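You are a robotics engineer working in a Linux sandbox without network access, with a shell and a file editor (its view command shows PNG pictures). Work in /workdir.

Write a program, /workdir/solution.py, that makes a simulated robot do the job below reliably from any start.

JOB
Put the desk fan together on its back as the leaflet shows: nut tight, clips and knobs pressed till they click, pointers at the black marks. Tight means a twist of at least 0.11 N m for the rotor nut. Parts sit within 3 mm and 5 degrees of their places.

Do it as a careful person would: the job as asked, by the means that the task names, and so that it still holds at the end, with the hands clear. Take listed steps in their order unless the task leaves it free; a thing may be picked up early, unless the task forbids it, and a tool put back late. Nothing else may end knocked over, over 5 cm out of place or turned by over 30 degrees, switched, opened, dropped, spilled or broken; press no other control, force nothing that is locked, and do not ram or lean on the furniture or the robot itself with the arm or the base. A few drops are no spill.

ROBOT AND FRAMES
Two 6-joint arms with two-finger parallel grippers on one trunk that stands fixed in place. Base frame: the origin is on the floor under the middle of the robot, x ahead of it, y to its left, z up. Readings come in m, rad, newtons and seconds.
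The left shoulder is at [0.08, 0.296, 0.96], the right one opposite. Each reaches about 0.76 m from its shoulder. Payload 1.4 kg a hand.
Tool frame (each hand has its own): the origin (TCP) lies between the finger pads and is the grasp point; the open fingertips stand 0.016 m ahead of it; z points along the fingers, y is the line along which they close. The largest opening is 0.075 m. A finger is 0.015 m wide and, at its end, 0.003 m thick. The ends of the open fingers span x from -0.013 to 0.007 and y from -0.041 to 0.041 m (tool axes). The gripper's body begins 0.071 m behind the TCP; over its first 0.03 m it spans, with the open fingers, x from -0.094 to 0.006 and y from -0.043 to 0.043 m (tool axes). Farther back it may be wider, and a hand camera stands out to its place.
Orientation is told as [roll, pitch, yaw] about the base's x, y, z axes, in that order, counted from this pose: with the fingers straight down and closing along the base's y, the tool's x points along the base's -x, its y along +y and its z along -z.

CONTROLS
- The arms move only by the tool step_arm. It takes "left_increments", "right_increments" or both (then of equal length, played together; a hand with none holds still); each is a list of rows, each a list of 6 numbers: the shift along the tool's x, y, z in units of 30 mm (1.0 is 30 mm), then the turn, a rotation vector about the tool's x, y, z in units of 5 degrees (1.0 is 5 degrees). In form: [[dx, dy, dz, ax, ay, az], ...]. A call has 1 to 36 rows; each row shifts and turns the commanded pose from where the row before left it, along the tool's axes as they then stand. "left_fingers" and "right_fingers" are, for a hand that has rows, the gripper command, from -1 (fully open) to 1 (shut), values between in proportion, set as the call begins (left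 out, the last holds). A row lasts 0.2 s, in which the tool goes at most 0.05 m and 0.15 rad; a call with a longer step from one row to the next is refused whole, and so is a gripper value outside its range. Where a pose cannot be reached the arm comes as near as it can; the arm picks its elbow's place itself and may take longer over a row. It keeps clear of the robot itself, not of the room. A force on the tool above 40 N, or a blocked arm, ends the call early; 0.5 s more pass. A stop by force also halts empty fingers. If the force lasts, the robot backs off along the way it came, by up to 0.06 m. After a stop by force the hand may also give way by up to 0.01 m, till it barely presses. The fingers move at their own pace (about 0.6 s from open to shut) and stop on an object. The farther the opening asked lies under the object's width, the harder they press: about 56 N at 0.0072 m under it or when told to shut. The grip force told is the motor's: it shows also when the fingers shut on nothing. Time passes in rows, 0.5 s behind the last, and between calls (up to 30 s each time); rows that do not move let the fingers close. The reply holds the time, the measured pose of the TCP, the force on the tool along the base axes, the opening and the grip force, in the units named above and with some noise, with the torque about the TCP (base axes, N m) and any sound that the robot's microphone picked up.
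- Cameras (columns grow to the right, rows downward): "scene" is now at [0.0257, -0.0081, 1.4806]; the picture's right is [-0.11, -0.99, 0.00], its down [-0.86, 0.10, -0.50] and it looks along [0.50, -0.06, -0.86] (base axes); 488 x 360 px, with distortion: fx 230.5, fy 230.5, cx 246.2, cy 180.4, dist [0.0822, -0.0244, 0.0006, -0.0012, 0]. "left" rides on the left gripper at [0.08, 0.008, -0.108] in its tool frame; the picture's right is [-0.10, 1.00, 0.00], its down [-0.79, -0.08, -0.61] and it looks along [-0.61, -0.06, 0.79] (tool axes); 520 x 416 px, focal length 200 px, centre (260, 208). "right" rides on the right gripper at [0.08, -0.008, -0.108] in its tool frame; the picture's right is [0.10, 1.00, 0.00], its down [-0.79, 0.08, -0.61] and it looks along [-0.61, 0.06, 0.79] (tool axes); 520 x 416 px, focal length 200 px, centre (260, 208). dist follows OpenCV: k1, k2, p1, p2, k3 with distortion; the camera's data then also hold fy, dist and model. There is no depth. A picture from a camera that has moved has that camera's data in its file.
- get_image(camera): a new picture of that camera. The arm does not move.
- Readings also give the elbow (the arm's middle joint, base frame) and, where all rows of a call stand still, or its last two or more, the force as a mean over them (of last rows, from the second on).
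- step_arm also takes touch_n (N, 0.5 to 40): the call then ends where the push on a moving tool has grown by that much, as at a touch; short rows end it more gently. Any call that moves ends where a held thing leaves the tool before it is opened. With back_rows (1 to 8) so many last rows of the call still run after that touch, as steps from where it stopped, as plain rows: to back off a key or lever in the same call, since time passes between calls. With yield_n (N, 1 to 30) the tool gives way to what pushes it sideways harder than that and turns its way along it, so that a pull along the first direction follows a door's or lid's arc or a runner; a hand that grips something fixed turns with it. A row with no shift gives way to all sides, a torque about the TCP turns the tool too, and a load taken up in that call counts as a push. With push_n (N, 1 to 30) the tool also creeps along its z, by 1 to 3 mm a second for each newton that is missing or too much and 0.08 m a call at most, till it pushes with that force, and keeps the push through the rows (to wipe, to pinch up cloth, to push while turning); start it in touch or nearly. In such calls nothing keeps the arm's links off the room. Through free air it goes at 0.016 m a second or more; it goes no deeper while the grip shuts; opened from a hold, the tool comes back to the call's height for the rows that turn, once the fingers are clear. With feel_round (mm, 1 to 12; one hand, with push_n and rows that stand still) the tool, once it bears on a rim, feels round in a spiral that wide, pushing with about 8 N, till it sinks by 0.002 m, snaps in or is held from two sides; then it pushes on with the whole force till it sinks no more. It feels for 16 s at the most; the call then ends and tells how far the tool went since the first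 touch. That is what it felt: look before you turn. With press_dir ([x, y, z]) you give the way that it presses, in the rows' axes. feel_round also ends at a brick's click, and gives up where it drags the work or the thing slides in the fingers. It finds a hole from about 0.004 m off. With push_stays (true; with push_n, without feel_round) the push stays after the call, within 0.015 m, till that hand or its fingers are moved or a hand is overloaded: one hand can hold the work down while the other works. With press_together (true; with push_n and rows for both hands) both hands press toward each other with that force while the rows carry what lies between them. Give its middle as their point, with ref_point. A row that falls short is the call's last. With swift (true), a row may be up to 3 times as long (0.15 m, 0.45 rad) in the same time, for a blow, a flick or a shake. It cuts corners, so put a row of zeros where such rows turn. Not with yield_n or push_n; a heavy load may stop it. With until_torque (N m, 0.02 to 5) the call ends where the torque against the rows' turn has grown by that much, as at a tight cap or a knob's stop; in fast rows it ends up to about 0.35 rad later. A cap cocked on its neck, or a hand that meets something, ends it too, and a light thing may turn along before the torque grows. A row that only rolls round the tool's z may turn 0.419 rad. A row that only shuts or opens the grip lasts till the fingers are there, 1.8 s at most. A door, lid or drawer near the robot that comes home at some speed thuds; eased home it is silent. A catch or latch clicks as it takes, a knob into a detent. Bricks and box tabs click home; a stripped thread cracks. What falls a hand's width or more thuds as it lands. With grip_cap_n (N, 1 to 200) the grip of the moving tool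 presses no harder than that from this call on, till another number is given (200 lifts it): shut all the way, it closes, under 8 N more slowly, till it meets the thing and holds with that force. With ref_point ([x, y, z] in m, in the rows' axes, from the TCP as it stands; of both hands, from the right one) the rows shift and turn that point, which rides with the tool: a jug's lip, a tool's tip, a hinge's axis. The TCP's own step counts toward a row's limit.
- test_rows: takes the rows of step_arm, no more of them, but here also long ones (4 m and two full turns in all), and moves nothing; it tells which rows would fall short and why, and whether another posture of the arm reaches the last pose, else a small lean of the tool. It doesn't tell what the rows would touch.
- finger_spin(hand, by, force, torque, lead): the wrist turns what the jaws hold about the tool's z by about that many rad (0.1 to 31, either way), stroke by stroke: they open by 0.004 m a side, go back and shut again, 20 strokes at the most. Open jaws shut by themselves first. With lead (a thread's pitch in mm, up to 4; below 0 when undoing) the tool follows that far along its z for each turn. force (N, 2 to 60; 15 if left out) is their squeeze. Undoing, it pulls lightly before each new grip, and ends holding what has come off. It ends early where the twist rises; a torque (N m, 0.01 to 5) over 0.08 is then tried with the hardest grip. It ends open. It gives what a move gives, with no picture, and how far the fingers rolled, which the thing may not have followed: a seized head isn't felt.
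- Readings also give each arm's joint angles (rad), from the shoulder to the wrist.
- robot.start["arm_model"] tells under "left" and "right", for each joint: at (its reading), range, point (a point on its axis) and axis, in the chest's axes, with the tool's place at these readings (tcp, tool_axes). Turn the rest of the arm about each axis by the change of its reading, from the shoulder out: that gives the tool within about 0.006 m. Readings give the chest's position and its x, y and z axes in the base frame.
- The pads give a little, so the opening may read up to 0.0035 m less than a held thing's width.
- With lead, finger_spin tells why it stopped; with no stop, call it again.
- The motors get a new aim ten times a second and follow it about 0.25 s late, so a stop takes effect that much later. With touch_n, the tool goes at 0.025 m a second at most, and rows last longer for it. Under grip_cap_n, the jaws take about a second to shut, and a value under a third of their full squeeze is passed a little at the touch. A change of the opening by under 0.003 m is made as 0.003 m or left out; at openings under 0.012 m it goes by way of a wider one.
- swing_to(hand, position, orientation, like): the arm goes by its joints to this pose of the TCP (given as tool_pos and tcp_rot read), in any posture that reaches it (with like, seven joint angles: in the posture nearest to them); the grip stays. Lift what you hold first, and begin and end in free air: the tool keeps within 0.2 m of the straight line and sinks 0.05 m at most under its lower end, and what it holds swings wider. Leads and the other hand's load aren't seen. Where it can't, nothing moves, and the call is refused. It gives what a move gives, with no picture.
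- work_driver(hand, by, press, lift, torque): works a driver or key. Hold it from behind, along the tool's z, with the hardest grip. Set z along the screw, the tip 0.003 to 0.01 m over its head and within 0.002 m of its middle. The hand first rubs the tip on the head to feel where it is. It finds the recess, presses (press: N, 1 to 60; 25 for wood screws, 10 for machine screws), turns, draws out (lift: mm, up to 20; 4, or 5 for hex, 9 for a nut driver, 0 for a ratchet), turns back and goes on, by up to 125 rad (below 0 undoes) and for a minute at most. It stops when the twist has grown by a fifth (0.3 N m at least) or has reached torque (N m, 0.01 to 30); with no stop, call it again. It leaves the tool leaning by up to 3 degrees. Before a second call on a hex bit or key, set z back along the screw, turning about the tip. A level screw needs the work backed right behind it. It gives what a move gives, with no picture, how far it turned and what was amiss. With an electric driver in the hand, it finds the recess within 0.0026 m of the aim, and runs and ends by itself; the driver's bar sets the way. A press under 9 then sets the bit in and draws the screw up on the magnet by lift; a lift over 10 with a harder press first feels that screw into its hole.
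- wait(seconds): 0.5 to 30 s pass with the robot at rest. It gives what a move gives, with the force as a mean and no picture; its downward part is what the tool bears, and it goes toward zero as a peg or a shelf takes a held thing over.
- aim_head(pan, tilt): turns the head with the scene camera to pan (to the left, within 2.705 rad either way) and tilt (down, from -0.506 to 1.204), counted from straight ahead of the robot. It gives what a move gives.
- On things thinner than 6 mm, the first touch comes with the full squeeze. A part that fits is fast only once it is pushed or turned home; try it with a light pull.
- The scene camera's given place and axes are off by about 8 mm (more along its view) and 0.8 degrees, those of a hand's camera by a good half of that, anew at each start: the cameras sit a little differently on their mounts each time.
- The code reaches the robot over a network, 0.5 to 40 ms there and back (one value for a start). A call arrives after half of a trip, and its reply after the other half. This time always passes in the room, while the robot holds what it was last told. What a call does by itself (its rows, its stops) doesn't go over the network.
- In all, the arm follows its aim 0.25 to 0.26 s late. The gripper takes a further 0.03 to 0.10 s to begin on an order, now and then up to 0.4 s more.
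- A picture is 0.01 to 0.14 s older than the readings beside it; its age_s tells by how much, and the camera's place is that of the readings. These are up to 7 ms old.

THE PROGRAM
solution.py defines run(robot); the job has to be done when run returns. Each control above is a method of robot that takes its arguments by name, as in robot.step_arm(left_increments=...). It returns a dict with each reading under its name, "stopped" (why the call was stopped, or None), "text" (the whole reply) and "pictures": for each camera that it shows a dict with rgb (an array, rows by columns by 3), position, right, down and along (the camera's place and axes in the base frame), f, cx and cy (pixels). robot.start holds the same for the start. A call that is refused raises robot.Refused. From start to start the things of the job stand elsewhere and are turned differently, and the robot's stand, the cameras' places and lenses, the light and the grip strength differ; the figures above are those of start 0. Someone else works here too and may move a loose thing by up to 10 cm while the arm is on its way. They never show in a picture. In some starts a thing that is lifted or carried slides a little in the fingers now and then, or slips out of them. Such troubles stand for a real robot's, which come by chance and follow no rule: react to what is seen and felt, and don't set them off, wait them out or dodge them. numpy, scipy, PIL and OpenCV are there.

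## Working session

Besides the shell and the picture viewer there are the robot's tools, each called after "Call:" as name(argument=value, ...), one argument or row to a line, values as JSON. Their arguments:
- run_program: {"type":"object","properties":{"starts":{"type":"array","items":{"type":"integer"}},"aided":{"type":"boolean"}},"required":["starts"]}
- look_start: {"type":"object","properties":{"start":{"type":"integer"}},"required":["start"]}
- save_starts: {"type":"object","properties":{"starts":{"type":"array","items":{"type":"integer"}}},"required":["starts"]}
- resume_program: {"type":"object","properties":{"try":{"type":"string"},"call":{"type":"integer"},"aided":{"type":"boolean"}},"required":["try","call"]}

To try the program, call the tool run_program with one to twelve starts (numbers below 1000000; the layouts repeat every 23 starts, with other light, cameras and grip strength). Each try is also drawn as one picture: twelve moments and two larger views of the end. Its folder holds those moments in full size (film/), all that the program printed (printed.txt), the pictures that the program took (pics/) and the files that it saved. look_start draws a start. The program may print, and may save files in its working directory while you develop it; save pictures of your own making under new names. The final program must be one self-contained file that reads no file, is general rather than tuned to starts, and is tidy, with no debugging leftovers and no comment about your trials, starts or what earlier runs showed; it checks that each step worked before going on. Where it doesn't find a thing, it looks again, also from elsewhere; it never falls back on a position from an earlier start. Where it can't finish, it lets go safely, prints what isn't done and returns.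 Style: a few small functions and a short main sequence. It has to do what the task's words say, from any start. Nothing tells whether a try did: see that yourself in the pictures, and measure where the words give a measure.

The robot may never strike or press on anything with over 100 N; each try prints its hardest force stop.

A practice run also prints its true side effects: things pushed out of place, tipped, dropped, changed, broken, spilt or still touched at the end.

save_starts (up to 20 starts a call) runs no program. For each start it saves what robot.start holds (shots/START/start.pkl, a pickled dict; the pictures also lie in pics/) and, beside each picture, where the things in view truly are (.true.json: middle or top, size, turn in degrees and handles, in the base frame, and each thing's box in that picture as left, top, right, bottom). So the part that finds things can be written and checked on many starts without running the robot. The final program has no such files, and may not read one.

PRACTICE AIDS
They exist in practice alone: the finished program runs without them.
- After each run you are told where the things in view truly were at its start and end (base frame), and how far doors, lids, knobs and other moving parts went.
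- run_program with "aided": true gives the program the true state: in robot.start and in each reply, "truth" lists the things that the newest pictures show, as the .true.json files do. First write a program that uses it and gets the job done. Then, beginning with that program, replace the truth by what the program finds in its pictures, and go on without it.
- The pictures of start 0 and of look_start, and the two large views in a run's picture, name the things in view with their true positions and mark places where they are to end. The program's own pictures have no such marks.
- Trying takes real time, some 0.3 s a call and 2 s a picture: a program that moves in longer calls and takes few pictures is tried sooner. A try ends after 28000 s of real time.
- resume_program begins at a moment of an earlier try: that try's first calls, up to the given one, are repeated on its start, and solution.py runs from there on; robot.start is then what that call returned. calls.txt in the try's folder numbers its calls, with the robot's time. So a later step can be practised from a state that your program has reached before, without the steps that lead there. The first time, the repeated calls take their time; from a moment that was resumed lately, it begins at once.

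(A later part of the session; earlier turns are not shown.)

```bash
cd /workdir && cat src/b* src/c*
```

```text
# ---- Fitting edge models to pictures ----

# Weights of red, green and blue that make a colour stand out.
LIGHT = np.array([0.3, 0.4, 0.3])
MINT = np.array([-0.7, 1.0, -0.3])
BLUE = np.array([-0.9, -0.1, 0.7])
ANY = np.zeros(3)


def chroma(image):
    """Red against green, blue against green and brightness, all as logarithms."""
    a = np.log(cv2.GaussianBlur(image, (0, 0), 1.0).clip(1))
    return a[..., 0] - a[..., 1], a[..., 2] - a[..., 1], a[..., 1]


def white_balance(image):
    """Gains that bring the grey table, the beige board and the mint case to their colours."""
    u, v, y = chroma(image)
    lit = y > np.log(55)
    count = np.histogram2d(u[lit], v[lit], 140, [[-0.7, 0.7]] * 2)[0].astype(np.float32)
    count = np.log(cv2.GaussianBlur(count, (0, 0), 2.0) + 0.5)
    near = cv2.dilate(count, np.ones((7, 7)))
    score = count + np.roll(near, (-8, 16), (0, 1)) + np.roll(near, (21, 11), (0, 1))
    i, j = np.unravel_index(score.argmax(), score.shape)
    return np.exp([0.695 - i / 100, 0, 0.695 - j / 100]).astype(np.float32)


def lookup(image, pixels):
    grid = pixels.reshape(len(pixels), -1, 2).clip(-1e4, 1e4).astype(np.float32)
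    return cv2.remap(image, grid, None, cv2.INTER_LINEAR).reshape(pixels.shape[:-1] + image.shape[2:])


class View:
    """A picture with its lens, the camera's pose and a mask of what isn't hidden."""

    def __init__(self, picture, gains=1.0):
        self.image = picture["rgb"].astype(np.float32) * gains
        self.focal = np.array([picture["f"], picture.get("fy", picture["f"])])
        self.centre = np.array([picture["cx"], picture["cy"]]) - 0.5
        self.dist = picture.get("dist", np.zeros(5))
        axes = np.array([picture["right"], picture["down"], picture["along"]]).T
        self.pose = pose(turn(angle(axes)), picture["position"])
        self.free = np.ones(self.image.shape[:2], np.float32)

    def project(self, X):
        """The pixels of points in the camera's frame."""
        x = X[..., :2] / np.maximum(X[..., 2:], 1e-3)
        r = (x * x).sum(-1, keepdims=True).clip(0, 2.5)
        return x * (1 + self.dist[0] * r + self.dist[1] * r * r) * self.focal + self.centre

    def pixels(self, P):
        """The pixels of points in the base frame."""
        return self.project(apply(inv(self.pose), P))

    def hide(self, X):
        cv2.fillPoly(self.free, [self.project(X).clip(-2000, 2000).round().astype(np.int32)], 0.0)

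    def without(self, P):
        """A copy in which the body that these points (base frame) span is hidden too."""
        other = copy.copy(self)
        X = apply(inv(self.pose), P)
        X[:, 2] = X[:, 2].clip(0.01)
        outline = cv2.convexHull(self.project(X).clip(-9000, 9000).astype(np.int32))
        other.free = cv2.fillPoly(self.free.copy(), [outline], 0.0)
        return other


def edges(points, outward, colour, along=None, line=False):
    """Rows of point, outward direction, tangent, colour inside less outside, and thin line or step."""
    n = len(points)
    along = np.cross(UP, outward) if along is None else along
    return np.hstack([np.broadcast_to(a, (n, np.shape(a)[-1])) for a in (points, outward, along, colour, [line])])


def circle(centre, radius, n):
    a = (np.arange(n) + 0.5) * 2 * np.pi / n
    outward = np.c_[np.cos(a), np.sin(a), 0 * a]
    return np.asarray(centre) + radius * outward, outward


def silhouette(points, outward, profile, eye, colour):
    """The outline of an upright prism whose side is given as (inset, height) pairs."""
    options = np.stack([points - outward * inset + UP * z for inset, z in profile], 1)
    sight = options - eye
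    outermost = np.arctan2(np.einsum("ijk,ik->ij", sight, outward), -sight[..., 2]).argmax(1)
    return edges(options[np.arange(len(points)), outermost], outward, colour)


def cylinder(centre, radius, bottom, top, eye, colour, n=32, m=4):
    """The outline of an upright cylinder."""
    points, outward = circle((*centre, 0), radius, n)
    found = [silhouette(points, outward, [(0, bottom), (0, top)], eye, colour)]
    sight = eye[:2] - centre
    for side in (1, -1):
        a = np.arctan2(sight[1], sight[0]) + side * np.arccos(min(radius / norm(sight), 0.99))
        out = np.array([np.cos(a), np.sin(a), 0])
        heights = bottom + (top - bottom) * (np.arange(m) + 0.5) / m
        found.append(edges(np.r_[centre, 0] + radius * out + np.outer(heights, UP), out, colour, UP))
    return np.vstack(found)


def normals(view, X, outward, along):
    """Edge points as the picture has them: pixel, tangent and outward normal."""
    pixel = view.project(X)
    t = view.project(X + 1e-4 * along) - pixel
    t /= norm(t, axis=1, keepdims=True) + 1e-12
    n = np.c_[t[:, 1], -t[:, 0]]
    out = view.project(X + 1e-4 * outward) - pixel
    return pixel, t, n * np.where((n * out).sum(1) < 0, -1, 1)[:, None]


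def edge_response(colours, E):
    """How much each place along the rows of colours looks like the step or the line that its edge should make."""
    x = np.arange(-6, 7) / 2
    step = -x * np.exp(-x * x / 1.6)
    line = np.exp(-x * x / 2.4) * (1 - x * x / 1.2)
    line -= line.mean()
    kernels = np.where(E[:, 12:] > 0, line / line.clip(0).sum(), step / step.clip(0).sum())
    colours = colours * np.sqrt(120 / colours.mean((1, 2), keepdims=True).clip(30, 120))
    change = np.einsum("ijkl,il->ijk", sliding_window_view(colours, 13, axis=1), kernels)
    return np.where(E[:, 9:12].any(1)[:, None], np.einsum("ijk,ik->ij", change, E[:, 9:12]), 0.6 * norm(change, axis=2))


def trace(view, T, E, reach):
    """Seek each edge of E across its expected place: pixel, normal, contrast and whether it is in view."""
    X = apply(T, E[:, :3])
    pixel, t, n = normals(view, X, E[:, 3:6] @ T[:3, :3].T, E[:, 6:9] @ T[:3, :3].T)
    steps = np.arange(-reach - 3, reach + 3.01, 0.5)
    across = pixel[:, None] + steps[:, None] * n[:, None]
    response = edge_response(sum(lookup(view.image, across + k * t[:, None]) for k in (-1, 0, 1)) / 3, E)
    clear = sliding_window_view(lookup(view.free, across)[:, 3:-3], 7, axis=1).min(2) > 0.99
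    steps = steps[6:-6]
    k = (response * clear * np.exp(-0.5 * (steps / reach) ** 2)).argmax(1).clip(1, len(steps) - 2)
    i = np.arange(len(E))
    a, b, c = response[i, k - 1], response[i, k], response[i, k + 1]
    offset = steps[k] + 0.5 * ((a - c) / np.minimum(2 * (a - 2 * b + c), -1e-6)).clip(-1, 1)
    seen = (X[:, 2] > 0.02) & clear[:, len(steps) // 2]
    peak = seen & clear[i, k] & (b > 4) & (np.maximum(a, c) < 1.1 * b)
    return pixel + offset[:, None] * n, n, b * peak, seen


class Fit:
    """The pose of a thing in the camera's frame, from its edges and a guess with the given spread.

    count and share tell how many of the edge points were found where the pose has them.
    """

    def __init__(self, view, guess, model, spread, reaches=(10, 6, 3, 2), start=None):
        T = guess if start is None else start
        prior = inv(spread) if np.ndim(spread) == 2 else np.diag(np.asarray(spread, float) ** -2)
        for reach in reaches:
            E = model(inv(T)[:3, 3])
            pixel, n, contrast, seen = trace(view, T, E, reach)
            for k in range(5):
                X = apply(T, E[:, :3])
                miss = ((view.project(X) - pixel) * n).sum(1)
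                depth = X[:, 2:].clip(0.02)
                slope = n * view.focal / depth
                g = np.c_[slope, -(slope * X[:, :2]).sum(1, keepdims=True) / depth] @ T[:3, :3]
                J = np.c_[g, np.cross(E[:, :3], g)]
                scale = max(0.5, reach / 2 * 0.65 ** k)
                weight = (np.minimum(contrast / 12, 1) / (1 + (miss / scale) ** 2) / max(scale, 0.7)) ** 2
                self.information = J.T @ (J * weight[:, None])
                pull = J.T @ (weight * miss) + prior @ twist(inv(guess) @ T)
                T = T @ nudge(-np.linalg.solve(self.information + prior, pull))
        self.pose = T
        self.edges, self.hit = E, (contrast > 0) & (np.abs(miss) < 0.8)  #dev
        self.count = np.sum((contrast > 0) & (np.abs(miss) < 0.8))
        self.share = self.count / max(seen.sum(), 1)


# ---- The shapes of the fingers, the case and the parts ----

# Each hand camera's nominal pose in its tool frame.
MOUNTS = {"left": pose(turn([-0.4966, -0.5478, 1.6014]), (0.08, 0.008, -0.108)),
          "right": pose(turn([-0.5337, -0.4842, 1.4154]), (0.08, -0.008, -0.108))}

# A finger's outline as its camera sees it (tool axes, y from the pad), each from the tip on.
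FINGER_BACK = np.array([[6.2, 1.9, 15], [6.2, 2.9, 11.6], [6.3, 3.9, 5.4], [6.4, 5, -1.4], [6.5, 6.4, -9.4],
                        [6.6, 8.9, -17.4], [6.7, 12, -24.4], [6.8, 15.2, -32.4], [6.9, 20.4, -45.4],
                        [7.1, 24.7, -56.4]]) / 1000
FINGER_FRONT = np.array([[3.2, 0.2, 15], [-1.8, 0.1, 14.6], [-6.8, 0, 11], [-12.7, 0, 3.4], [-22, 0, -6.7],
                         [-30.4, 0.8, -15.3], [-40.3, 1.5, -27.5]]) / 1000
TIP = 0.016

# The case's frame lies on the fan's axis at the height of its back, with x toward the knobs.
CASE_TOP = 0.068
WELL = 0.083
CASE_BOX = np.array([[0.15, 0.1], [-0.1, 0.1], [-0.1, -0.1], [0.15, -0.1]])
PINS = [(0.07, -0.07), (-0.07, 0.07), (-0.07, -0.07), (0.07, 0.07)]
SHAFTS = [(0.1225, 0.045), (0.1225, -0.045)]


def outline(corners, outward, colour, shares):
    """Edges at the given shares of the way from each corner to the next."""
    along = np.diff(corners, axis=0)
    tangent = along / norm(along, axis=1, keepdims=True)
    outward = np.cross(tangent, UP) if outward is None else outward
    return np.vstack([edges(corners[:-1] + share * along, outward, colour, tangent) for share in shares])


def finger_edges(gap):
    found = []
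    for side in (1, -1):
        for curve, out in ((FINGER_BACK, side), (FINGER_FRONT, -side)):
            found.append(outline((curve + [0, gap / 2, 0]) * [1, side, 1], [0, out, 0], -LIGHT, (1 / 6, 1 / 2, 5 / 6)))
        found.append(edges([[0.0052, side * (gap / 2 + 0.001), TIP]] * 6, UP, -LIGHT, [0, 1, 0]))
    return np.vstack(found)


def hide_gripper(view, mount, gap):
    finger = np.vstack([[-0.05, 0.002, -0.04], FINGER_FRONT[::-1], [0.0052, 0.001, TIP], FINGER_BACK,
                        [0.007, 0.031, -0.066]]) + [0, gap / 2, 0]
    body = [[0.006, 0.07, -0.059], [0.006, -0.07, -0.059], [0.05, -0.07, -0.105], [0.05, 0.07, -0.105]]
    for corners in (finger, finger * [1, -1, 1], body):
        view.hide(apply(inv(mount), corners))
    view.free = cv2.erode(view.free, np.ones((3, 3)))


def case_rim(count=24, corner=0.017):
    """Points round the case's rounded outline, and their outward directions."""
    centres = CASE_BOX - corner * np.sign(CASE_BOX)
    points, angles = [], []
    for i in range(4):
        for t in (np.arange(4) + 0.5) / 4:
            points.append(centres[i])
            angles.append(i + t)
        for t in (np.arange(count) + 0.5) / count:
            points.append(centres[i] * (1 - t) + centres[(i + 1) % 4] * t)
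            angles.append(i + 1)
    angles = np.array(angles) * np.pi / 2
    outward = np.c_[np.cos(angles), np.sin(angles), 0 * angles]
    return np.c_[points, 0 * angles] + corner * outward, outward


CASE_RIM = case_rim()
CASE_HULL = np.vstack([CASE_RIM[0], CASE_RIM[0] + CASE_TOP * UP])


def case_edges(eye, pegs=()):
    """The case's outline, its dark seat, the rings round the knobs and the pegs that are still bare."""
    top = CASE_TOP
    wall = [(0, 0.0017), (0, top - 0.0013), (0.0004, top - 0.0004), (0.0013, top)]
    found = [silhouette(*CASE_RIM, wall, eye, MINT),
             edges(*circle((0, 0, top), 0.0876, 120), -0.7 * MINT - 0.3 * LIGHT),
             edges(*circle((*SHAFTS[0], top), 0.01775, 28), [-0.3, -0.4, 0.3], line=True),
             edges(*circle((*SHAFTS[1], top), 0.01775, 28), -0.7 * MINT, line=True)]
    return np.vstack(found + [cylinder(peg, 0.0027, top, top + 0.0074, eye, -MINT, 8, 2) for peg in pegs])


def mintness(view):
    u, v, y = chroma(view.image)
    return ((np.minimum(-u, -v) - 0.02) / 0.07).clip(0, 1) * (y > np.log(35))


def seek_case(view, guess, spread):
    """A rough pose of the case in the camera's frame: the sampled pose whose outline best frames the mint colour."""
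    mint = (2 * mintness(view) - 1) * view.free
    E = case_edges(inv(guess)[:3, 3])[:232:2]
    R = guess[:3, :3]
    n = normals(view, apply(guess, E[:, :3]), E[:, 3:6] @ R.T, E[:, 6:9] @ R.T)[2] * np.sign(E[:, 10:11])
    chance = np.random.default_rng(0)
    mean, scatter = np.zeros(6), spread
    for blur in (5, 5, 4, 4, 3, 3, 2, 2, 1.5, 1.5):
        soft = cv2.GaussianBlur(mint, (0, 0), blur)
        x = chance.multivariate_normal(mean, scatter, 400)
        X = apply(guess, E[:, :3] @ Rotation.from_rotvec(-x[:, 3:]).as_matrix() + x[:, None, :3])
        pixel = view.project(X)
        score = (lookup(soft, pixel - n * blur) - lookup(soft, pixel + n * blur)).clip(0).sum(1)
        best = x[np.argsort(0.5 * (x @ inv(spread) * x).sum(1) - score)[:25]]
        scatter = 0.7 * (best - mean).T @ (best - mean) / 25 + 0.15 * scatter
        mean = best.mean(0)
    return guess @ nudge(mean)


# A part's frame lies on its axis at its underside. The fingers take it by a round body of that radius and
# height, with their tips at grip. It fits alike after a turn by period (0: after any).
Kind = namedtuple("Kind", "name radius height grip extent period")
Part = namedtuple("Part", "kind pose")
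ROTOR = Kind("rotor", 0.0176, 0.023, 0.0125, 0.076, 2 * np.pi / 5)
NUT = Kind("nut", 0.0144, 0.0122, 0.0035, 0.0145, 0)
GRILLE = Kind("grille", 0.02, 0.0175, 0.007, 0.087, 2 * np.pi / 24)
CLIP = Kind("clip", 0.0154, 0.0103, 0.0038, 0.0155, 0)
BLUE_KNOB = Kind("blue knob", 0.0139, 0.0146, 0.006, 0.014, 0)
ORANGE_KNOB = Kind("orange knob", 0.0139, 0.0146, 0.006, 0.014, 0)
KNOBS = (BLUE_KNOB, ORANGE_KNOB)
KINDS = (ROTOR, GRILLE, NUT, CLIP) + KNOBS
ROTOR_SEAT = upright(0.022 * UP, -np.pi / 2)
NUT_SEAT = shift(0.046 * UP)
GRILLE_SEAT = shift(0.062 * UP)
THREAD_TOP = 0.055
PEG_TOP = 0.0755
BLADE = np.array([[21.7, -8.7, 7.1], [41.3, -15.6, 5.3], [60.3, -22.4, 4], [70.1, -18.5, 4.7], [74.3, -7.3, 7.4],
                  [74.4, 4.3, 9.9], [67.9, 11.3, 11.5], [60.3, 13.3, 11.8], [42.3, 11, 11.1], [21.9, 8.6, 10.5]]) / 1000


def seat_on(peg):
    return shift((*peg, CASE_TOP))


def part_edges(kind, eye, lit=True):
    """A part's outline. The near rim of its top shows only where it is lit from above, not in the hand's shade."""
    top = (0, 0, kind.height)
    rim, outward = circle(top, kind.radius, 40)
    near = outward[:, :2] @ eye[:2] > kind.radius
    bevel = 0.001 if kind.period else 0.002
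    found = [silhouette(rim[~near], outward[~near], [(0, 0), (bevel, bevel)], eye, ANY)]
    if lit:
        found.append(edges(rim[near], outward[near], LIGHT))
    if kind is ROTOR:
        found.append(edges(*circle(top, 0.0036, 12), -LIGHT))
        found += [outline(apply(spin(k * kind.period), BLADE), None, BLUE, (0.25, 0.75)) for k in range(5)]
    elif kind is GRILLE:
        found.append(edges(*circle((0, 0, 0.0043), 0.0864, 60), LIGHT))
        found.append(edges(*circle((0, 0, 0.0048), 0.0787, 48), -LIGHT))
        points, outward = (a @ turn(UP * kind.period / 2) for a in circle((0, 0, 0.0043), 0.066, 24))
        found.append(edges(points, np.cross(UP, outward), LIGHT, outward, line=True))
    else:
        found.append(edges(rim[near] - top, outward[near], ANY))
        found.append(cylinder((0, 0), kind.radius, 0.002, kind.height - 0.002, eye, ANY, 1, 3)[1:])
    return np.vstack(found)


def hull(kind):
    """Points that span a part."""
    if kind.period:
        return np.vstack([circle(0.004 * UP, kind.extent + 0.002, 24)[0], circle(kind.height * UP, kind.radius, 12)[0]])
    return np.vstack([circle(z * UP, kind.extent + 0.001, 12)[0] for z in (0, kind.height)])


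# ---- Finding parts ----

def top_colours(view, kind, T, share=0.7, n=90):
    """Colours round a ring on the part's top, and where they are in view."""
    pixel = view.project(apply(T, circle((0, 0, kind.height), share * kind.radius, n)[0]))
    return lookup(view.image, pixel), lookup(view.free, pixel) > 0.99


def has_colour(kind, colour):
    """Whether colours (logarithms of red, green and blue) suit the kind."""
    red, green, blue = np.moveaxis(colour, -1, 0)
    if kind in (ROTOR, BLUE_KNOB):
        return blue - red > 0.4
    if kind is ORANGE_KNOB:
        return red - green > 0.35
    return (np.abs(red - green) < 0.13) & (np.abs(blue - green + 0.03) < 0.16)


def looks_like(view, kind, T):
    colours, seen = top_colours(view, kind, T)
    return seen.mean() > 0.4 and has_colour(kind, np.log(np.median(colours[seen], axis=0).clip(1)))


def stands_out(view, kind, T):
    """Whether the part's top is plain and, if grey or white, darker or lighter than what it lies on."""
    top, seen = top_colours(view, kind, T)
    around, free = top_colours(view, kind, T, 1.6)
    ratio = np.median(top[seen, 2]) / np.median(around[free, 2]) if free.any() else 1.0
    plain = np.divide(*np.percentile(top[seen, 1], [75, 25])) < 1.2
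    return plain and (ratio < 0.97 if kind is CLIP else ratio > 1.03 if kind in (NUT, GRILLE) else True)


def pointer_turn(view, kind, T):
    """How far a knob's white pointer is turned from the x axis of its frame T, or None if it can't be seen."""
    rings = [top_colours(view, kind, T @ shift(0.0014 * UP), share) for share in (0.5, 0.6, 0.7, 0.8)]
    white = sum(colours.min(1) * seen for colours, seen in rings)
    white = (white - np.median(white)).clip(0)
    if white.max() < 80:
        return None
    peak = white.argmax() + np.arange(-7, 8)
    weight = (white[peak % 90] - 0.3 * white.max()).clip(0)
    return (peak + 0.5) @ weight / weight.sum() * 2 * np.pi / 90


def pointer_line(view, kind, T):
    """The direction of the pointer's own middle line, which lies near the x axis of T."""
    along, across = np.mgrid[0.002:0.0106:0.0005, -0.004:0.0041:0.0002]
    top = np.dstack([along, across, np.full_like(along, kind.height + 0.0014)])
    white = lookup(view.image, view.project(apply(T, top))).min(2)
    weight = (white - np.percentile(white, [30, 90]) @ [0.65, 0.35]).clip(1e-6)
    return np.polyfit(along[:, 0], (weight * across).sum(1) / weight.sum(1), 1, w=weight.sum(1))[0]


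def rim_score(image, free, radius):
    """How much of a circle of that radius (in cells) shows round each cell."""
    dx, dy = np.gradient(image, axis=(0, 1))
    xx, xy, yy = (dx * dx).sum(2), (dx * dy).sum(2), (dy * dy).sum(2)
    score = np.zeros(free.shape)
    for c, s, _ in circle(0, 1, 24)[1]:
        across = np.sqrt((c * c * xx + 2 * c * s * xy + s * s * yy).clip(0))
        rim = (across - np.sqrt((xx + yy - across ** 2).clip(0))).clip(0, 0.06) * free / (24 * 0.06)
        score += np.roll(rim, (-round(c * radius), -round(s * radius)), (0, 1))
    rough = cv2.medianBlur((np.sqrt(xx + yy) * 500).clip(0, 255).astype(np.uint8), 11) / 500
    return cv2.GaussianBlur(score - 3 * rough, (0, 0), 0.7)


def spots(view, kind, level):
    """Places where the view shows the kind's colour and shape, the clearest first."""
    step, height, y = 0.002, 0.007 if kind is ROTOR else kind.height, view.pose[1, 3]
    places = np.dstack(np.broadcast_arrays(*np.ogrid[0.3:0.8:step, y - 0.35:y + 0.35:step], level + height))
    pixel = view.pixels(places)
    image = cv2.GaussianBlur(np.log(lookup(view.image, pixel).clip(15)), (0, 0), 0.7)
    free = cv2.erode(lookup(view.free, pixel), np.ones((3, 3))) > 0.99
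    if kind is ROTOR:
        score = cv2.GaussianBlur(1.0 * free * has_colour(kind, image), (0, 0), 0.035 / step)
    else:
        score = rim_score(image, free, kind.radius / step) * free * has_colour(kind, cv2.blur(image, (9, 9)))
    near = norm(places - view.pose[:3, 3], axis=2) < 0.47
    peaks = near & (score > 0.22) & (score == cv2.dilate(score, np.ones((11, 11))))
    return places[peaks][np.argsort(-score[peaks])] - UP * height


def fit_part(view, kind, guess, spread, reaches=(4, 3, 2, 2), starts=(np.eye(4),), lit=True):
    """Fit a part near a guess (camera's frame), from each of the starts."""
    model = partial(part_edges, kind, lit=lit)
    fits = [Fit(view, guess @ spin(yaw_of(start)), model, spread, reaches, guess @ start) for start in starts]
    fit = max(fits, key=lambda fit: fit.count)
    fit.good = fit.share > (0.4 if kind is ROTOR else 0.5) and fit.count > (16 if lit else 10)
    if kind in KNOBS and fit.good and lit:
        yaw = pointer_turn(view, kind, fit.pose)
        fit.good = yaw is not None
        fit.pose = fit.pose @ spin(yaw or 0.0)
    return fit


def fit_lying(view, kind, place, reaches=(4, 3, 2, 2)):
    """Fit a part that lies about there, turned any way, and perhaps tilted on an edge."""
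    guess = inv(view.pose) @ shift(place)
    if kind.period:
        starts = [spin(yaw) for yaw in np.arange(0, kind.period, 0.13)]
        return fit_part(view, kind, guess, [0.006, 0.006, 0.004, 0.05, 0.05, 0.1], (8, 6, 4, 3, 2), starts)
    level = fit_part(view, kind, guess, [0.006, 0.006, 0.004, 0.01, 0.01, 0.001], reaches)
    if level.good and level.share > 0.8:
        return level
    top, found = shift(kind.height * UP), inv(guess) @ level.pose
    starts = [found @ spin(-yaw_of(found)) @ top @ pose(turn(0.38 * axis)) @ inv(top) for axis in circle(0, 1, 8)[1]]
    tilted = fit_part(view, kind, guess, [0.008, 0.008, 0.004, 0.4, 0.4, 0.001], (4, 3, 2, 2), starts)
    leans = (view.pose @ tilted.pose)[2, 2] < np.cos(0.2)
    return tilted if tilted.good and leans and tilted.share > level.share * level.good + 0.08 else level


def find_parts(view, kind, places, expected=False):
    """The parts of a kind that lie at these places, the surest first. From afar their tilt can't be told."""
    fits = sorted((fit_lying(view, kind, place) for place in places[:6]), key=lambda fit: -fit.share)
    fits = [fit for fit in fits if fit.good and fit.share > 0.62 and looks_like(view, kind, fit.pose)]
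    poses = [view.pose @ fit.pose for fit in fits if expected or stands_out(view, kind, fit.pose)]
    return [Part(kind, upright(apply(T, kind.height * UP) - kind.height * UP, yaw_of(T))) for T in poses]
```

```bash
cd /workdir && cat src/d* src/e* src/f*; cat dev/ed.py; cat dev/build.sh
```

```text
# ---- Moving a soft arm ----

# The joints that move among those that are read, with their friction (rad of command) and stiffness (N m per rad).
JOINTS = [0, 1, 3, 4, 5, 6]
FRICTION = np.array([0.0025, 0.012, 0.008, 0.008, 0.005, 0.005])
STIFFNESS = np.array([80.0, 80.0, 80.0, 10.0, 10.0, 10.0])
WRIST_BEND = 0.13
# Elbow angles. Toward the stretched arm the hand strays from its readings, the more so the faster the elbow moves.
STRETCHED, BENT = 0.3, 0.8


class Trouble(Exception):
    """The job can't go on."""


class Mishap(Trouble):
    """A step went wrong and may be tried again."""


class Arm:
    """One arm. Its true joint angles are the readings q, plus lasting offsets, plus the play seen at the last look."""

    def __init__(self, robot, side):
        model, chest = robot.start["arm_model"][side], np.array(robot.start["chest position"])
        self.robot, self.side = robot, side
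        self.at = np.array(model["at"])[JOINTS]
        self.points = np.array(model["point"])[JOINTS] + chest
        self.axes = np.array(model["axis"])[JOINTS]
        self.axes /= norm(self.axes, axis=1, keepdims=True)
        self.tool = pose(turn(angle(np.array(model["tool_axes"]).T)), chest + model["tcp"])
        self.low, self.high = (np.array(model["range"])[JOINTS] + [0.05, -0.05]).T
        self.low[2] = STRETCHED + 0.15
        self.offset = np.array([0.0, 0.012, -0.015, 0.015, 0.0, 0.0])
        self.play, self.bend = np.zeros((2, 6))
        self.kind, self.held, self.heard = None, None, ""
        self.mount, self.gains = MOUNTS[side], None
        self.read(robot.start)
        self.command = self.q.copy()

    def fk(self, q, jacobian=False):
        """The tool's pose at the joint angles q."""
        T, axes, points = np.eye(4), [], []
        for axis, point, a in zip(self.axes, self.points, q - self.at):
            axes.append(T[:3, :3] @ axis)
            points.append(apply(T, point))
            R = turn(axis * a)
            T = T @ pose(R, point - R @ point)
        T = T @ self.tool
        if jacobian:
            return T, np.c_[np.cross(axes, T[:3, 3] - np.array(points)), axes].T
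        return T

    def ik(self, T, q):
        """Joint angles of the tool pose T near q, or None."""
        for _ in range(14):
            now, J = self.fk(q, True)
            error = gap_to(now, T)
            if norm(error) < 1e-5:
                return q
            step = np.linalg.solve(J.T @ J + 1e-5 * np.eye(6), J.T @ error)
            q = q + step / max(1, np.abs(step).max() / 0.4)
            q[2] = max(q[2], STRETCHED)
        return None

    def solve(self, T, margin=0.0):
        """Joint readings at which the tool truly has pose T, or None if out of range."""
        shoulder, wrist = self.bearing(T[:3, 3]) * self.axes[0, 2], self.swerve(T) * self.axes[5, 2].round()
        q = self.ik(T, np.array([shoulder, 0.8, 1.0, 1.1, 1.57, wrist]))
        if q is None:
            return None
        q = q - self.offset - self.play
        return q if np.all(q > self.low + margin) and np.all(q < self.high - margin) else None

    def bearing(self, p):
        return np.arctan2(p[1] - self.points[0, 1], p[0] - self.points[0, 0])

    def swerve(self, T):
        """How far the tool's heading is from the line along which the arm reaches out."""
        return wrap(np.arctan2(-T[0, 1], T[1, 1]) - self.bearing(T[:3, 3]))

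    def reach(self, p):
        return norm(p[:2] - self.points[0, :2])

    def read(self, reply):
        side = self.side
        told = pose(Rotation.from_euler("xyz", reply[side + "_tcp_rot"]).as_matrix() @ DOWN, reply[side + "_tool_pos"])
        self.locate(told, np.array(reply[side + "_joint angles"])[JOINTS])
        self.gap = reply[side + "_finger_gap"]
        self.heard += reply.get("heard") or ""
        self.force = np.array(reply[side + "_force"])  #dev
        self.moment = np.array(reply[side + "_moment"])  #dev

    def locate(self, told, q):
        """Refine rounded joint readings by the tool's told pose."""
        now, J = self.fk(q, True)
        weight = np.repeat([1e4, 2e3], 3)
        rows = np.vstack([J * weight[:, None], 200 * np.eye(6)])
        self.q = q + np.linalg.lstsq(rows, np.r_[gap_to(now, told) * weight, np.zeros(6)], rcond=None)[0]

    @property
    def pose(self):
        return self.fk(self.q + self.offset + self.play)

    @property
    def holds(self):
        return self.kind is not None and -0.0045 < self.gap - 2 * self.kind.radius < 0.003

    @property
    def clicked(self):
        return "snap" in self.heard

    def swing(self, q):
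        """Command joint angles outright. That also makes the command known after a call of either arm ended early."""
        T = self.fk(q)
        orientation = Rotation.from_matrix(T[:3, :3] @ DOWN).as_euler("xyz")
        self.read(self.robot.swing_to(hand=self.side, position=T[:3, 3].tolist(), orientation=orientation.tolist(),
                                      like=np.insert(q, 2, 0).tolist()))
        self.command, self.bend = q, np.zeros(6)

    def subdivide(self, path):
        """The command and the path after it, in steps that are short enough for a row each."""
        steps = [self.command]
        for q in path:
            span = gap_to(self.fk(steps[-1]), self.fk(q))
            elbow = abs(q[2] - steps[-1][2]) / max(min(q[2], steps[-1][2]) - STRETCHED, 0.1)
            count = int(max(norm(span[:3]) / 0.045, norm(span[3:]) / 0.14, elbow / 0.08)) + 1
            steps += list(np.linspace(steps[-1], q, count + 1)[1:])
        return steps

    def follow(self, path, opening=None, **options):
        """Command a list of joint angles. Returns why the robot stopped early, if it did."""
        steps = self.subdivide(path)
        poses = [self.fk(q) for q in steps]
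        rows = [(twist(inv(a) @ b) / np.repeat([0.03, np.radians(5)], 3)).tolist() for a, b in zip(poses, poses[1:])]
        if opening is not None:
            options[self.side + "_fingers"] = float(np.clip(1 - opening / 0.0375, -1, 1))
        for i in range(0, len(rows), 36):
            reply = self.robot.step_arm(**{self.side + "_increments": rows[i:i + 36]}, **options)
            self.read(reply)
            self.command = self.q if reply["stopped"] else steps[min(i + 36, len(rows))]
            if reply["stopped"]:
                self.swing(self.q)
                break
        if self.kind and not self.holds:
            name, self.kind = self.kind.name, None
            raise Mishap(f"the {name} isn't in the fingers")
        return reply["stopped"]

    def grip(self, opening, **options):
        return self.follow([self.command], opening, **options)

    def line(self, goal, pace):
        """Joint readings along a straight line to the goal's, or by the joints where that leaves the range."""
        start = self.fk(self.q)
        span = gap_to(start, self.fk(goal))
        count = int(max(norm(span[:3]), np.abs(goal - self.q).max() / 3.2, norm(span[3:]) / 3.2) / pace) + 1
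        path = [self.q]
        for t in np.arange(1, count + 1) / count:
            q = self.ik(moved(start, span * t), path[-1])
            if q is None or np.any(q < self.low - 0.04) or np.any(q > self.high + 0.04):
                break
            path.append(q)
        arrived = len(path) > 1 and np.abs(path[-1] - goal).max() < 0.01
        return path[1:] if arrived else np.linspace(self.q, goal, 2 * count + 1)[1:]

    def give(self, q, force):
        """How far the joints give way to a downward push. A leaning wrist is spared by pushing a little outward too."""
        T, J = self.fk(q, True)
        down, out = np.array([-force * UP, turn(self.bearing(T[:3, 3]) * UP)[:, 0]]) @ J[:3] / STIFFNESS
        return down - out * (down[3] - np.clip(down[3], -WRIST_BEND, WRIST_BEND)) / out[3]

    def lead(self, path, push=0.0, **options):
        """Follow a path of readings with each joint's command ahead by its friction, pushing down with that force."""
        ahead, commands = np.clip(self.command - self.q - self.bend, -1.3 * FRICTION, 1.3 * FRICTION), []
        least, most = np.minimum(ahead, -FRICTION), np.maximum(ahead, FRICTION)
        for before, q in zip([self.q] + list(path), path):
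            ahead = np.clip(ahead + 6 * (q - before), least, most)
            self.bend = self.give(q, push)
            commands.append(q + ahead + self.bend)
        return self.follow(commands, **options)

    def press(self, force, rows=3):
        """Push down with that force. The soft joints are commanded to where they then give way to."""
        self.bend = self.give(self.q, force)
        return self.follow(np.linspace(self.command, self.q + self.bend, rows + 1)[1:])

    def aim(self, T):
        q = self.solve(T)
        if q is None:
            raise Mishap(f"the {self.side} hand can't reach {T[:3, 3].round(3)}")
        return q

    def move(self, T, pace=0.025, **options):
        if self.lead(self.line(self.aim(T), pace), **options):
            raise Mishap(f"the {self.side} hand met something on its way")

    def settle(self, T):
        """Move slowly to the pose T, and again if friction has left the tool beside it."""
        aim = T
        for _ in range(3):
            self.move(aim, 0.007)
            miss = gap_to(self.pose, T)[:3]
            say("   settle", mm(-miss))  #dev
            if norm(miss) < 0.003:
                return
            aim = shift(0.4 * miss.clip(-0.005, 0.005)) @ aim

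    def drawn_back(self, T, elbow=BENT):
        """The pose T, drawn back toward the shoulder till it is in reach with the elbow bent that much."""
        back = -turn(self.bearing(T[:3, 3]) * UP)[:, 0]
        for distance in np.arange(0, 0.08, 0.005):
            q = self.solve(shift(back * distance) @ T)
            if q is not None and q[2] > elbow:
                return shift(back * distance) @ T
        return T

    def rise(self, height, pace=0.025):
        """Go up to that height, as straight as the reach allows."""
        if self.pose[2, 3] < height - 0.01:
            elbow = min(BENT, self.q[2] - 0.15)
            self.move(self.drawn_back(shift((height - self.pose[2, 3]) * UP) @ self.pose, elbow), pace)

    def strain(self, T):
        """How near the pose brings the joints to their limits."""
        q = self.solve(T, 0.03)
        if q is None:
            return np.inf
        return np.exp(-np.minimum(q - self.low, self.high - q) / 0.12).sum() + 0.25 * np.exp((BENT - q[2]) / 0.12)


# ---- Keeping track of the case and the arms ----

OFFSET_SPREAD = np.array([0.02, 0.03, 0.03, 0.035, 0.035, 0.05])
PLAY = np.array([0.003, 0.002, 0.002, 0.003, 0.003, 0.003])


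def lever(frame, point):
    """Maps a shift and turn about the point (base axes) to a twist of the frame in its own axes."""
    R = frame[:3, :3].T
    return np.block([[R, R @ np.cross(frame[:3, 3] - point, np.eye(3))], [0 * R, R]])


class Bench:
    """Both arms and what is known of the work. One Kalman filter holds the joints' offsets and the case's pose."""

    def __init__(self, robot):
        self.robot = robot
        self.arms = self.left, self.right = Arm(robot, "left"), Arm(robot, "right")
        self.case = self.home = None
        self.spread = np.diag(np.r_[OFFSET_SPREAD, OFFSET_SPREAD, 0.02, 0.02, 0.015, 0.05] ** 2)
        self.loose, self.on_pegs, self.nut_on = [], {}, False

    @property
    def level(self):
        """The height of the board. Till the case is found, that of a usual table."""
        return 0.75 if self.case is None else self.case[2, 3]

    def loosen(self, distance, yaw):
        """Allow for the case having slid."""
        self.spread[12:, 12:] += np.diag([distance, distance, 0, yaw]) ** 2

    def without_fitted(self, view):
        """The view with the clips and knobs on their pegs hidden."""
        for peg, kind in self.on_pegs.items():
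            view = view.without(apply(self.case @ seat_on(peg), hull(kind)))
        return view

    def look(self, arm):
        """A view from the hand's camera, placed by the case where that shows in it."""
        reply = self.robot.get_image(camera=arm.side)
        picture = reply["pictures"][arm.side]
        arm.heard += reply.get("heard") or ""
        if arm.gains is None:
            arm.gains = white_balance(picture["rgb"].astype(np.float32))
        view = View(picture, arm.gains)
        arm.locate(view.pose @ inv(MOUNTS[arm.side]), arm.q)
        arm.play = np.zeros(6)
        view.pose = arm.pose @ arm.mount
        hide_gripper(view, arm.mount, arm.gap)
        clear = self.without_fitted(view)
        if arm.kind:
            clear = clear.without(apply(arm.pose @ arm.held, hull(arm.kind)))
        view.sighted = self.sight(arm, clear)
        view.pose = arm.pose @ arm.mount
        keep(self, arm, view)  #dev
        return view

    def watch(self, arm):
        """A view in which the case has to show."""
        for _ in range(2):
            view = self.look(arm)
            if view.sighted:
                return view
            self.loosen(0.01, 0.1)
        raise Mishap("the case isn't where it was")

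    def calibrate(self, arm):
        """Find the camera's true place on the hand from the outline of the fingers."""
        view = View(self.robot.get_image(camera=arm.side)["pictures"][arm.side])
        view.image = np.minimum(view.image, 0.55 * np.percentile(view.image[100:250], 75))
        E = finger_edges(arm.gap)
        fit = Fit(view, inv(MOUNTS[arm.side]), lambda eye: E, [0.005] * 3 + [0.007] * 3, (20, 14, 8, 4, 2))
        if fit.share > 0.65:
            arm.mount = inv(fit.pose)
        return fit.share > 0.65

    def case_model(self, eye):
        return case_edges(eye, [peg for peg in PINS + SHAFTS if peg not in self.on_pegs])

    def fit_case(self, view, guess, spread):
        fit = Fit(view, guess, self.case_model, spread, (8, 5, 3, 2))
        if fit.share < 0.75:
            other = Fit(view, guess, self.case_model, spread, (8, 5, 3, 2), seek_case(view, guess, spread))
            return other if other.count > fit.count else fit
        return fit

    def sight(self, arm, view):
        """Fit the case in the view and update the filter. The arm's pose then holds relative to the case."""
        tool, J = arm.fk(arm.q + arm.offset, True)
        by_joints = -lever(self.case, tool[:3, 3]) @ J
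        first = 6 * self.arms.index(arm)
        H = np.zeros((6, 16))
        H[:, first:first + 6] = by_joints
        H[[0, 1, 2, 5], [12, 13, 14, 15]] = 1
        S = H @ self.spread @ H.T + by_joints * PLAY ** 2 @ by_joints.T + np.diag([0.0007] * 3 + [0.001] * 3) ** 2
        guess = inv(view.pose) @ self.case
        fit = self.fit_case(view, guess, S)
        self.last = fit  #dev
        if fit.share < 0.5 or fit.count < 40:
            return False
        gain = self.spread @ H.T @ inv(S)
        change = gain @ twist(inv(guess) @ fit.pose)
        self.spread = self.spread - gain @ (S - inv(inv(S) + fit.information)) @ gain.T
        self.left.offset = self.left.offset + change[:6]
        self.right.offset = self.right.offset + change[6:12]
        self.case = self.case @ upright(change[12:15], change[15])
        arm.play = np.linalg.lstsq(J, gap_to(arm.pose, self.case @ inv(arm.mount @ fit.pose)), rcond=None)[0]
        return True

    def find_case(self):
        """Find the case with the head's camera, as a mint patch with the right outline."""
        picture = self.robot.get_image(camera="scene")["pictures"]["scene"]
        view = View(picture, white_balance(picture["rgb"].astype(np.float32)))
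        mint = (mintness(view) > 0.5).astype(np.uint8)
        patches = cv2.findContours(mint, cv2.RETR_EXTERNAL, cv2.CHAIN_APPROX_NONE)[0]
        fits = []
        for patch in sorted(patches, key=cv2.contourArea)[-2:]:
            m = cv2.moments(cv2.convexHull(patch))
            ray = np.r_[(np.array([m["m10"], m["m01"]]) / (m["m00"] + 1e-6) - view.centre) / view.focal, 1]
            middle = apply(view.pose, ray * view.focal[0] * np.sqrt(0.047 / (m["m00"] + 1)))
            for yaw in np.arange(12) * np.pi / 6:
                guess = inv(view.pose) @ upright(middle, yaw) @ shift([-0.025, 0, -0.04])
                depth = np.r_[guess[:3, :3].T @ ray * 0.04, 0, 0, 0]
                S = np.diag([0.01, 0.01, 0.01, 0.015, 0.015, 0.15]) ** 2 + np.outer(depth, depth)
                fits.append(Fit(view, guess, self.case_model, S * 4, (5, 3, 2, 2), seek_case(view, guess, S)))
        fit = max(fits, key=lambda fit: fit.count, default=None)
        self.last = fit  #dev
        if fit is None or fit.share < 0.5:
            return False
        found = view.pose @ fit.pose
        self.case = upright(np.r_[found[:2, 3], (found if self.case is None else self.case)[2, 3]], yaw_of(found))
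        self.loosen(0.01, 0.03)
        return True


# ---- Choosing grips ----

GRIP_POINT = np.array([0.0, 0.0, 0.009])


def grip_pose(kind, heading, tilt):
    """The tool's pose when it holds a part that stands at the origin."""
    R = attitude(heading, tilt)
    return pose(R, np.r_[-(R @ GRIP_POINT)[:2], kind.grip - (R @ [0.006, 0, TIP])[2]])


def opening_for(kind):
    return 2 * kind.radius + 0.014


def hand_points(gap):
    """Points that outline the fingers, the gripper's body and its camera, in the tool's frame."""
    front = np.interp(-FINGER_BACK[:, 2], [*-FINGER_FRONT[:, 2], 0.071], [*FINGER_FRONT[:, 0], -0.094])
    finger = np.vstack([np.c_[FINGER_BACK[:, 0] * (1 - t) + front * t, FINGER_BACK[:, 1:]] for t in (0, 0.5, 1)])
    body = [[x, 0.043, -0.071] for x in (-0.094, -0.044, 0.006)]
    camera = [[0.08 + x, 0.03, -0.108 + z] for x in (-0.02, 0.02) for z in (-0.02, 0.02)]
    half = np.vstack([finger + [0, gap / 2, 0], body, camera])
    return np.vstack([half, half * [1, -1, 1]])


def beside_case(P):
    """How far points in the case's frame lie outside its outline."""
    return norm((np.abs(P[..., :2] - [0.025, 0]) - [0.108, 0.083]).clip(0), axis=-1) - 0.017


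def clearance(bench, points, ignore=None):
    """How far each point is from the case and the loose parts."""
    local = apply(inv(bench.case), points)
    distance = np.maximum(np.maximum(beside_case(local), WELL - norm(local[:, :2], axis=1)), local[:, 2] - CASE_TOP)
    for part in bench.loose:
        if part is not ignore:
            offset = points - part.pose[:3, 3]
            beside, above = norm(offset[:, :2], axis=1) - part.kind.extent, offset[:, 2] - part.kind.height
            distance = np.minimum(distance, np.maximum(beside, above))
    return distance


def cheapest(options):
    return min(options, key=lambda option: option[0], default=(np.inf, None))


def awkwardness(bench, arm, T, gap, ignore=None):
    """A cost of working at the tool pose T: tight room, joints near their limits, and a turned wrist."""
    room = clearance(bench, apply(T, hand_points(gap)), ignore).min()
    if room < -0.002 or arm.solve(T, 0.03) is None:
        return np.inf
    return arm.strain(shift(0.03 * UP) @ T) + 0.3 * arm.swerve(T) ** 2 + 3 * (1 - min(room / 0.008, 1)) ** 2


def plan_place(bench, arm, kind, held, seat):
    """The cost and the pose of the best way to bring a held part to its seat."""
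    options = []
    for yaw in np.arange(0, 6.28, kind.period or np.pi / 12):
        T = seat @ spin(yaw)
        if abs(arm.swerve(T @ inv(held))) < 1.5:
            off_mark = abs(wrap(yaw)) if kind in KNOBS else 0
            options.append((awkwardness(bench, arm, T @ inv(held), opening_for(kind)) + 0.4 * off_mark, T))
    return cheapest(options)


def plan_pick(bench, arm, part, seat=None):
    """The cost and the best tool pose for taking a part so that it can go on to its seat (with None: in any way)."""
    kind, options = part.kind, []
    widest = 96 if seat is None else 48
    headings = arm.bearing(part.pose[:3, 3]) + np.radians(np.arange(-widest, widest + 1, 12))
    lean = norm(part.pose[:2, 2])
    base = part.pose @ upright(0.006 * lean * UP, -yaw_of(part.pose))
    for tilt in np.radians(np.arange(0, 42, 4)):
        tools = [base @ grip_pose(kind, heading, tilt) for heading in headings]
        costs = [awkwardness(bench, arm, T, opening_for(kind), part) + 4 * tilt ** 2 for T in tools]
        for i in np.argsort(costs)[:7 if kind is ROTOR or kind in KNOBS else 1]:
            if costs[i] < cheapest(options)[0]:
                onward = 0 if seat is None else plan_place(bench, arm, kind, inv(tools[i]) @ part.pose, seat)[0]
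                options.append((costs[i] + onward, tools[i]))
    return cheapest(options)


def plan_put_aside(bench, arm):
    """A free and flat place on the board for the held part, if possible in both arms' reach."""
    kind, options = arm.kind, []
    yaw = yaw_of(arm.pose @ arm.held) - arm.bearing(arm.pose[:3, 3]) - arm.swerve(arm.pose)
    xs, ys = np.arange(-0.11 + kind.extent, 0.08, 0.03), np.arange(-0.3 + kind.extent, 0.3 - kind.extent, 0.03)
    for x, y in product(xs, ys):
        place = np.r_[bench.home[:2, 3] + [x, y], bench.level]
        room = clearance(bench, place + hull(kind) * [1, 1, 0]).min()
        if room > 0.015 and norm(place[:2] - bench.case[:2, 3]) > 0.12:
            T = upright(place, yaw + arm.bearing(place))
            reach = max(other.reach(place) for other in bench.arms)
            options.append((awkwardness(bench, arm, T @ inv(arm.held), opening_for(kind)) + 15 * reach, T))
    return cheapest(options)


def plan_drag(bench, path):
    """The arm and the grip on the case's wall that carry it farthest along a path, and how many poses that is."""
    options = []
    for arm in bench.arms:
        for side, across, tilt in product((1, 2, 3), (1, -1), (0.1, 0.25, 0.4, 0.52)):
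            grip = spin(side * np.pi / 2) @ pose(attitude(across * np.pi / 2, tilt), (0.0915, 0, CASE_TOP - 0.006))
            strains = list(takewhile(np.isfinite, (arm.strain(T @ grip) for T in path)))
            if strains and arm.strain(shift(0.04 * UP) @ path[0] @ grip) < np.inf:
                options.append((max(strains) + tilt - len(strains), arm, grip, len(strains)))
    if not options:
        raise Trouble("the case is out of reach")
    return cheapest(options)[1:]


def easy(arm, T):
    """Whether the arm can work at the tool pose T and back off from it."""
    return max(arm.strain(T), arm.strain(shift(0.03 * UP) @ T)) < 0.8


def plan_turning(bench, kind, place, enough):
    """The arm, its tilt and the headings (clockwise) through which it can best turn a part that sits at the place."""
    options = []
    for arm, tilt in product(bench.arms, np.radians([3, 10, 17, 24, 31, 38])):
        sides = [arm.bearing(place) + way * np.arange(0.06, enough / 2, 0.12) for way in (1, -1)]
        before, after = (list(takewhile(lambda h: easy(arm, shift(place) @ grip_pose(kind, h, tilt)), headings))
                         for headings in sides)
        if before and after:
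            options.append((8 * tilt - len(before + after), arm, tilt, before[::-1] + after))
    if not options:
        raise Trouble(f"the {kind.name} is out of reach")
    return cheapest(options)[1:]
import glob
def _f(k): return glob.glob('/workdir/src/%s_*.py'%k)[0] if len(k)==1 else k
def sub(f,a,b,n=1):
    f=_f(f); s=open(f).read(); assert s.count(a)>=1,(f,a); open(f,'w').write(s.replace(a,b) if n==0 else s.replace(a,b,n))
def cut(f,a,b,new):
    f=_f(f); s=open(f).read(); i=s.index(a); j=s.index(b,i+1) if b else len(s); open(f,'w').write(s[:i]+new+s[j:])
#!/bin/bash
# usage: build.sh [experiment file [checkpoint file]]; without arguments: the final program
cd /workdir
if [ -z "$1" ]; then cat src/*.py | grep -v '#dev$' > solution.py; else cat src/*.py dev/log.py "$1" > solution.py; fi
if [ -n "$2" ]; then echo "STATE='$(base64 -w0 $2)'" >> solution.py; fi
python -c "import ast;ast.parse(open('/workdir/solution.py').read())"
```

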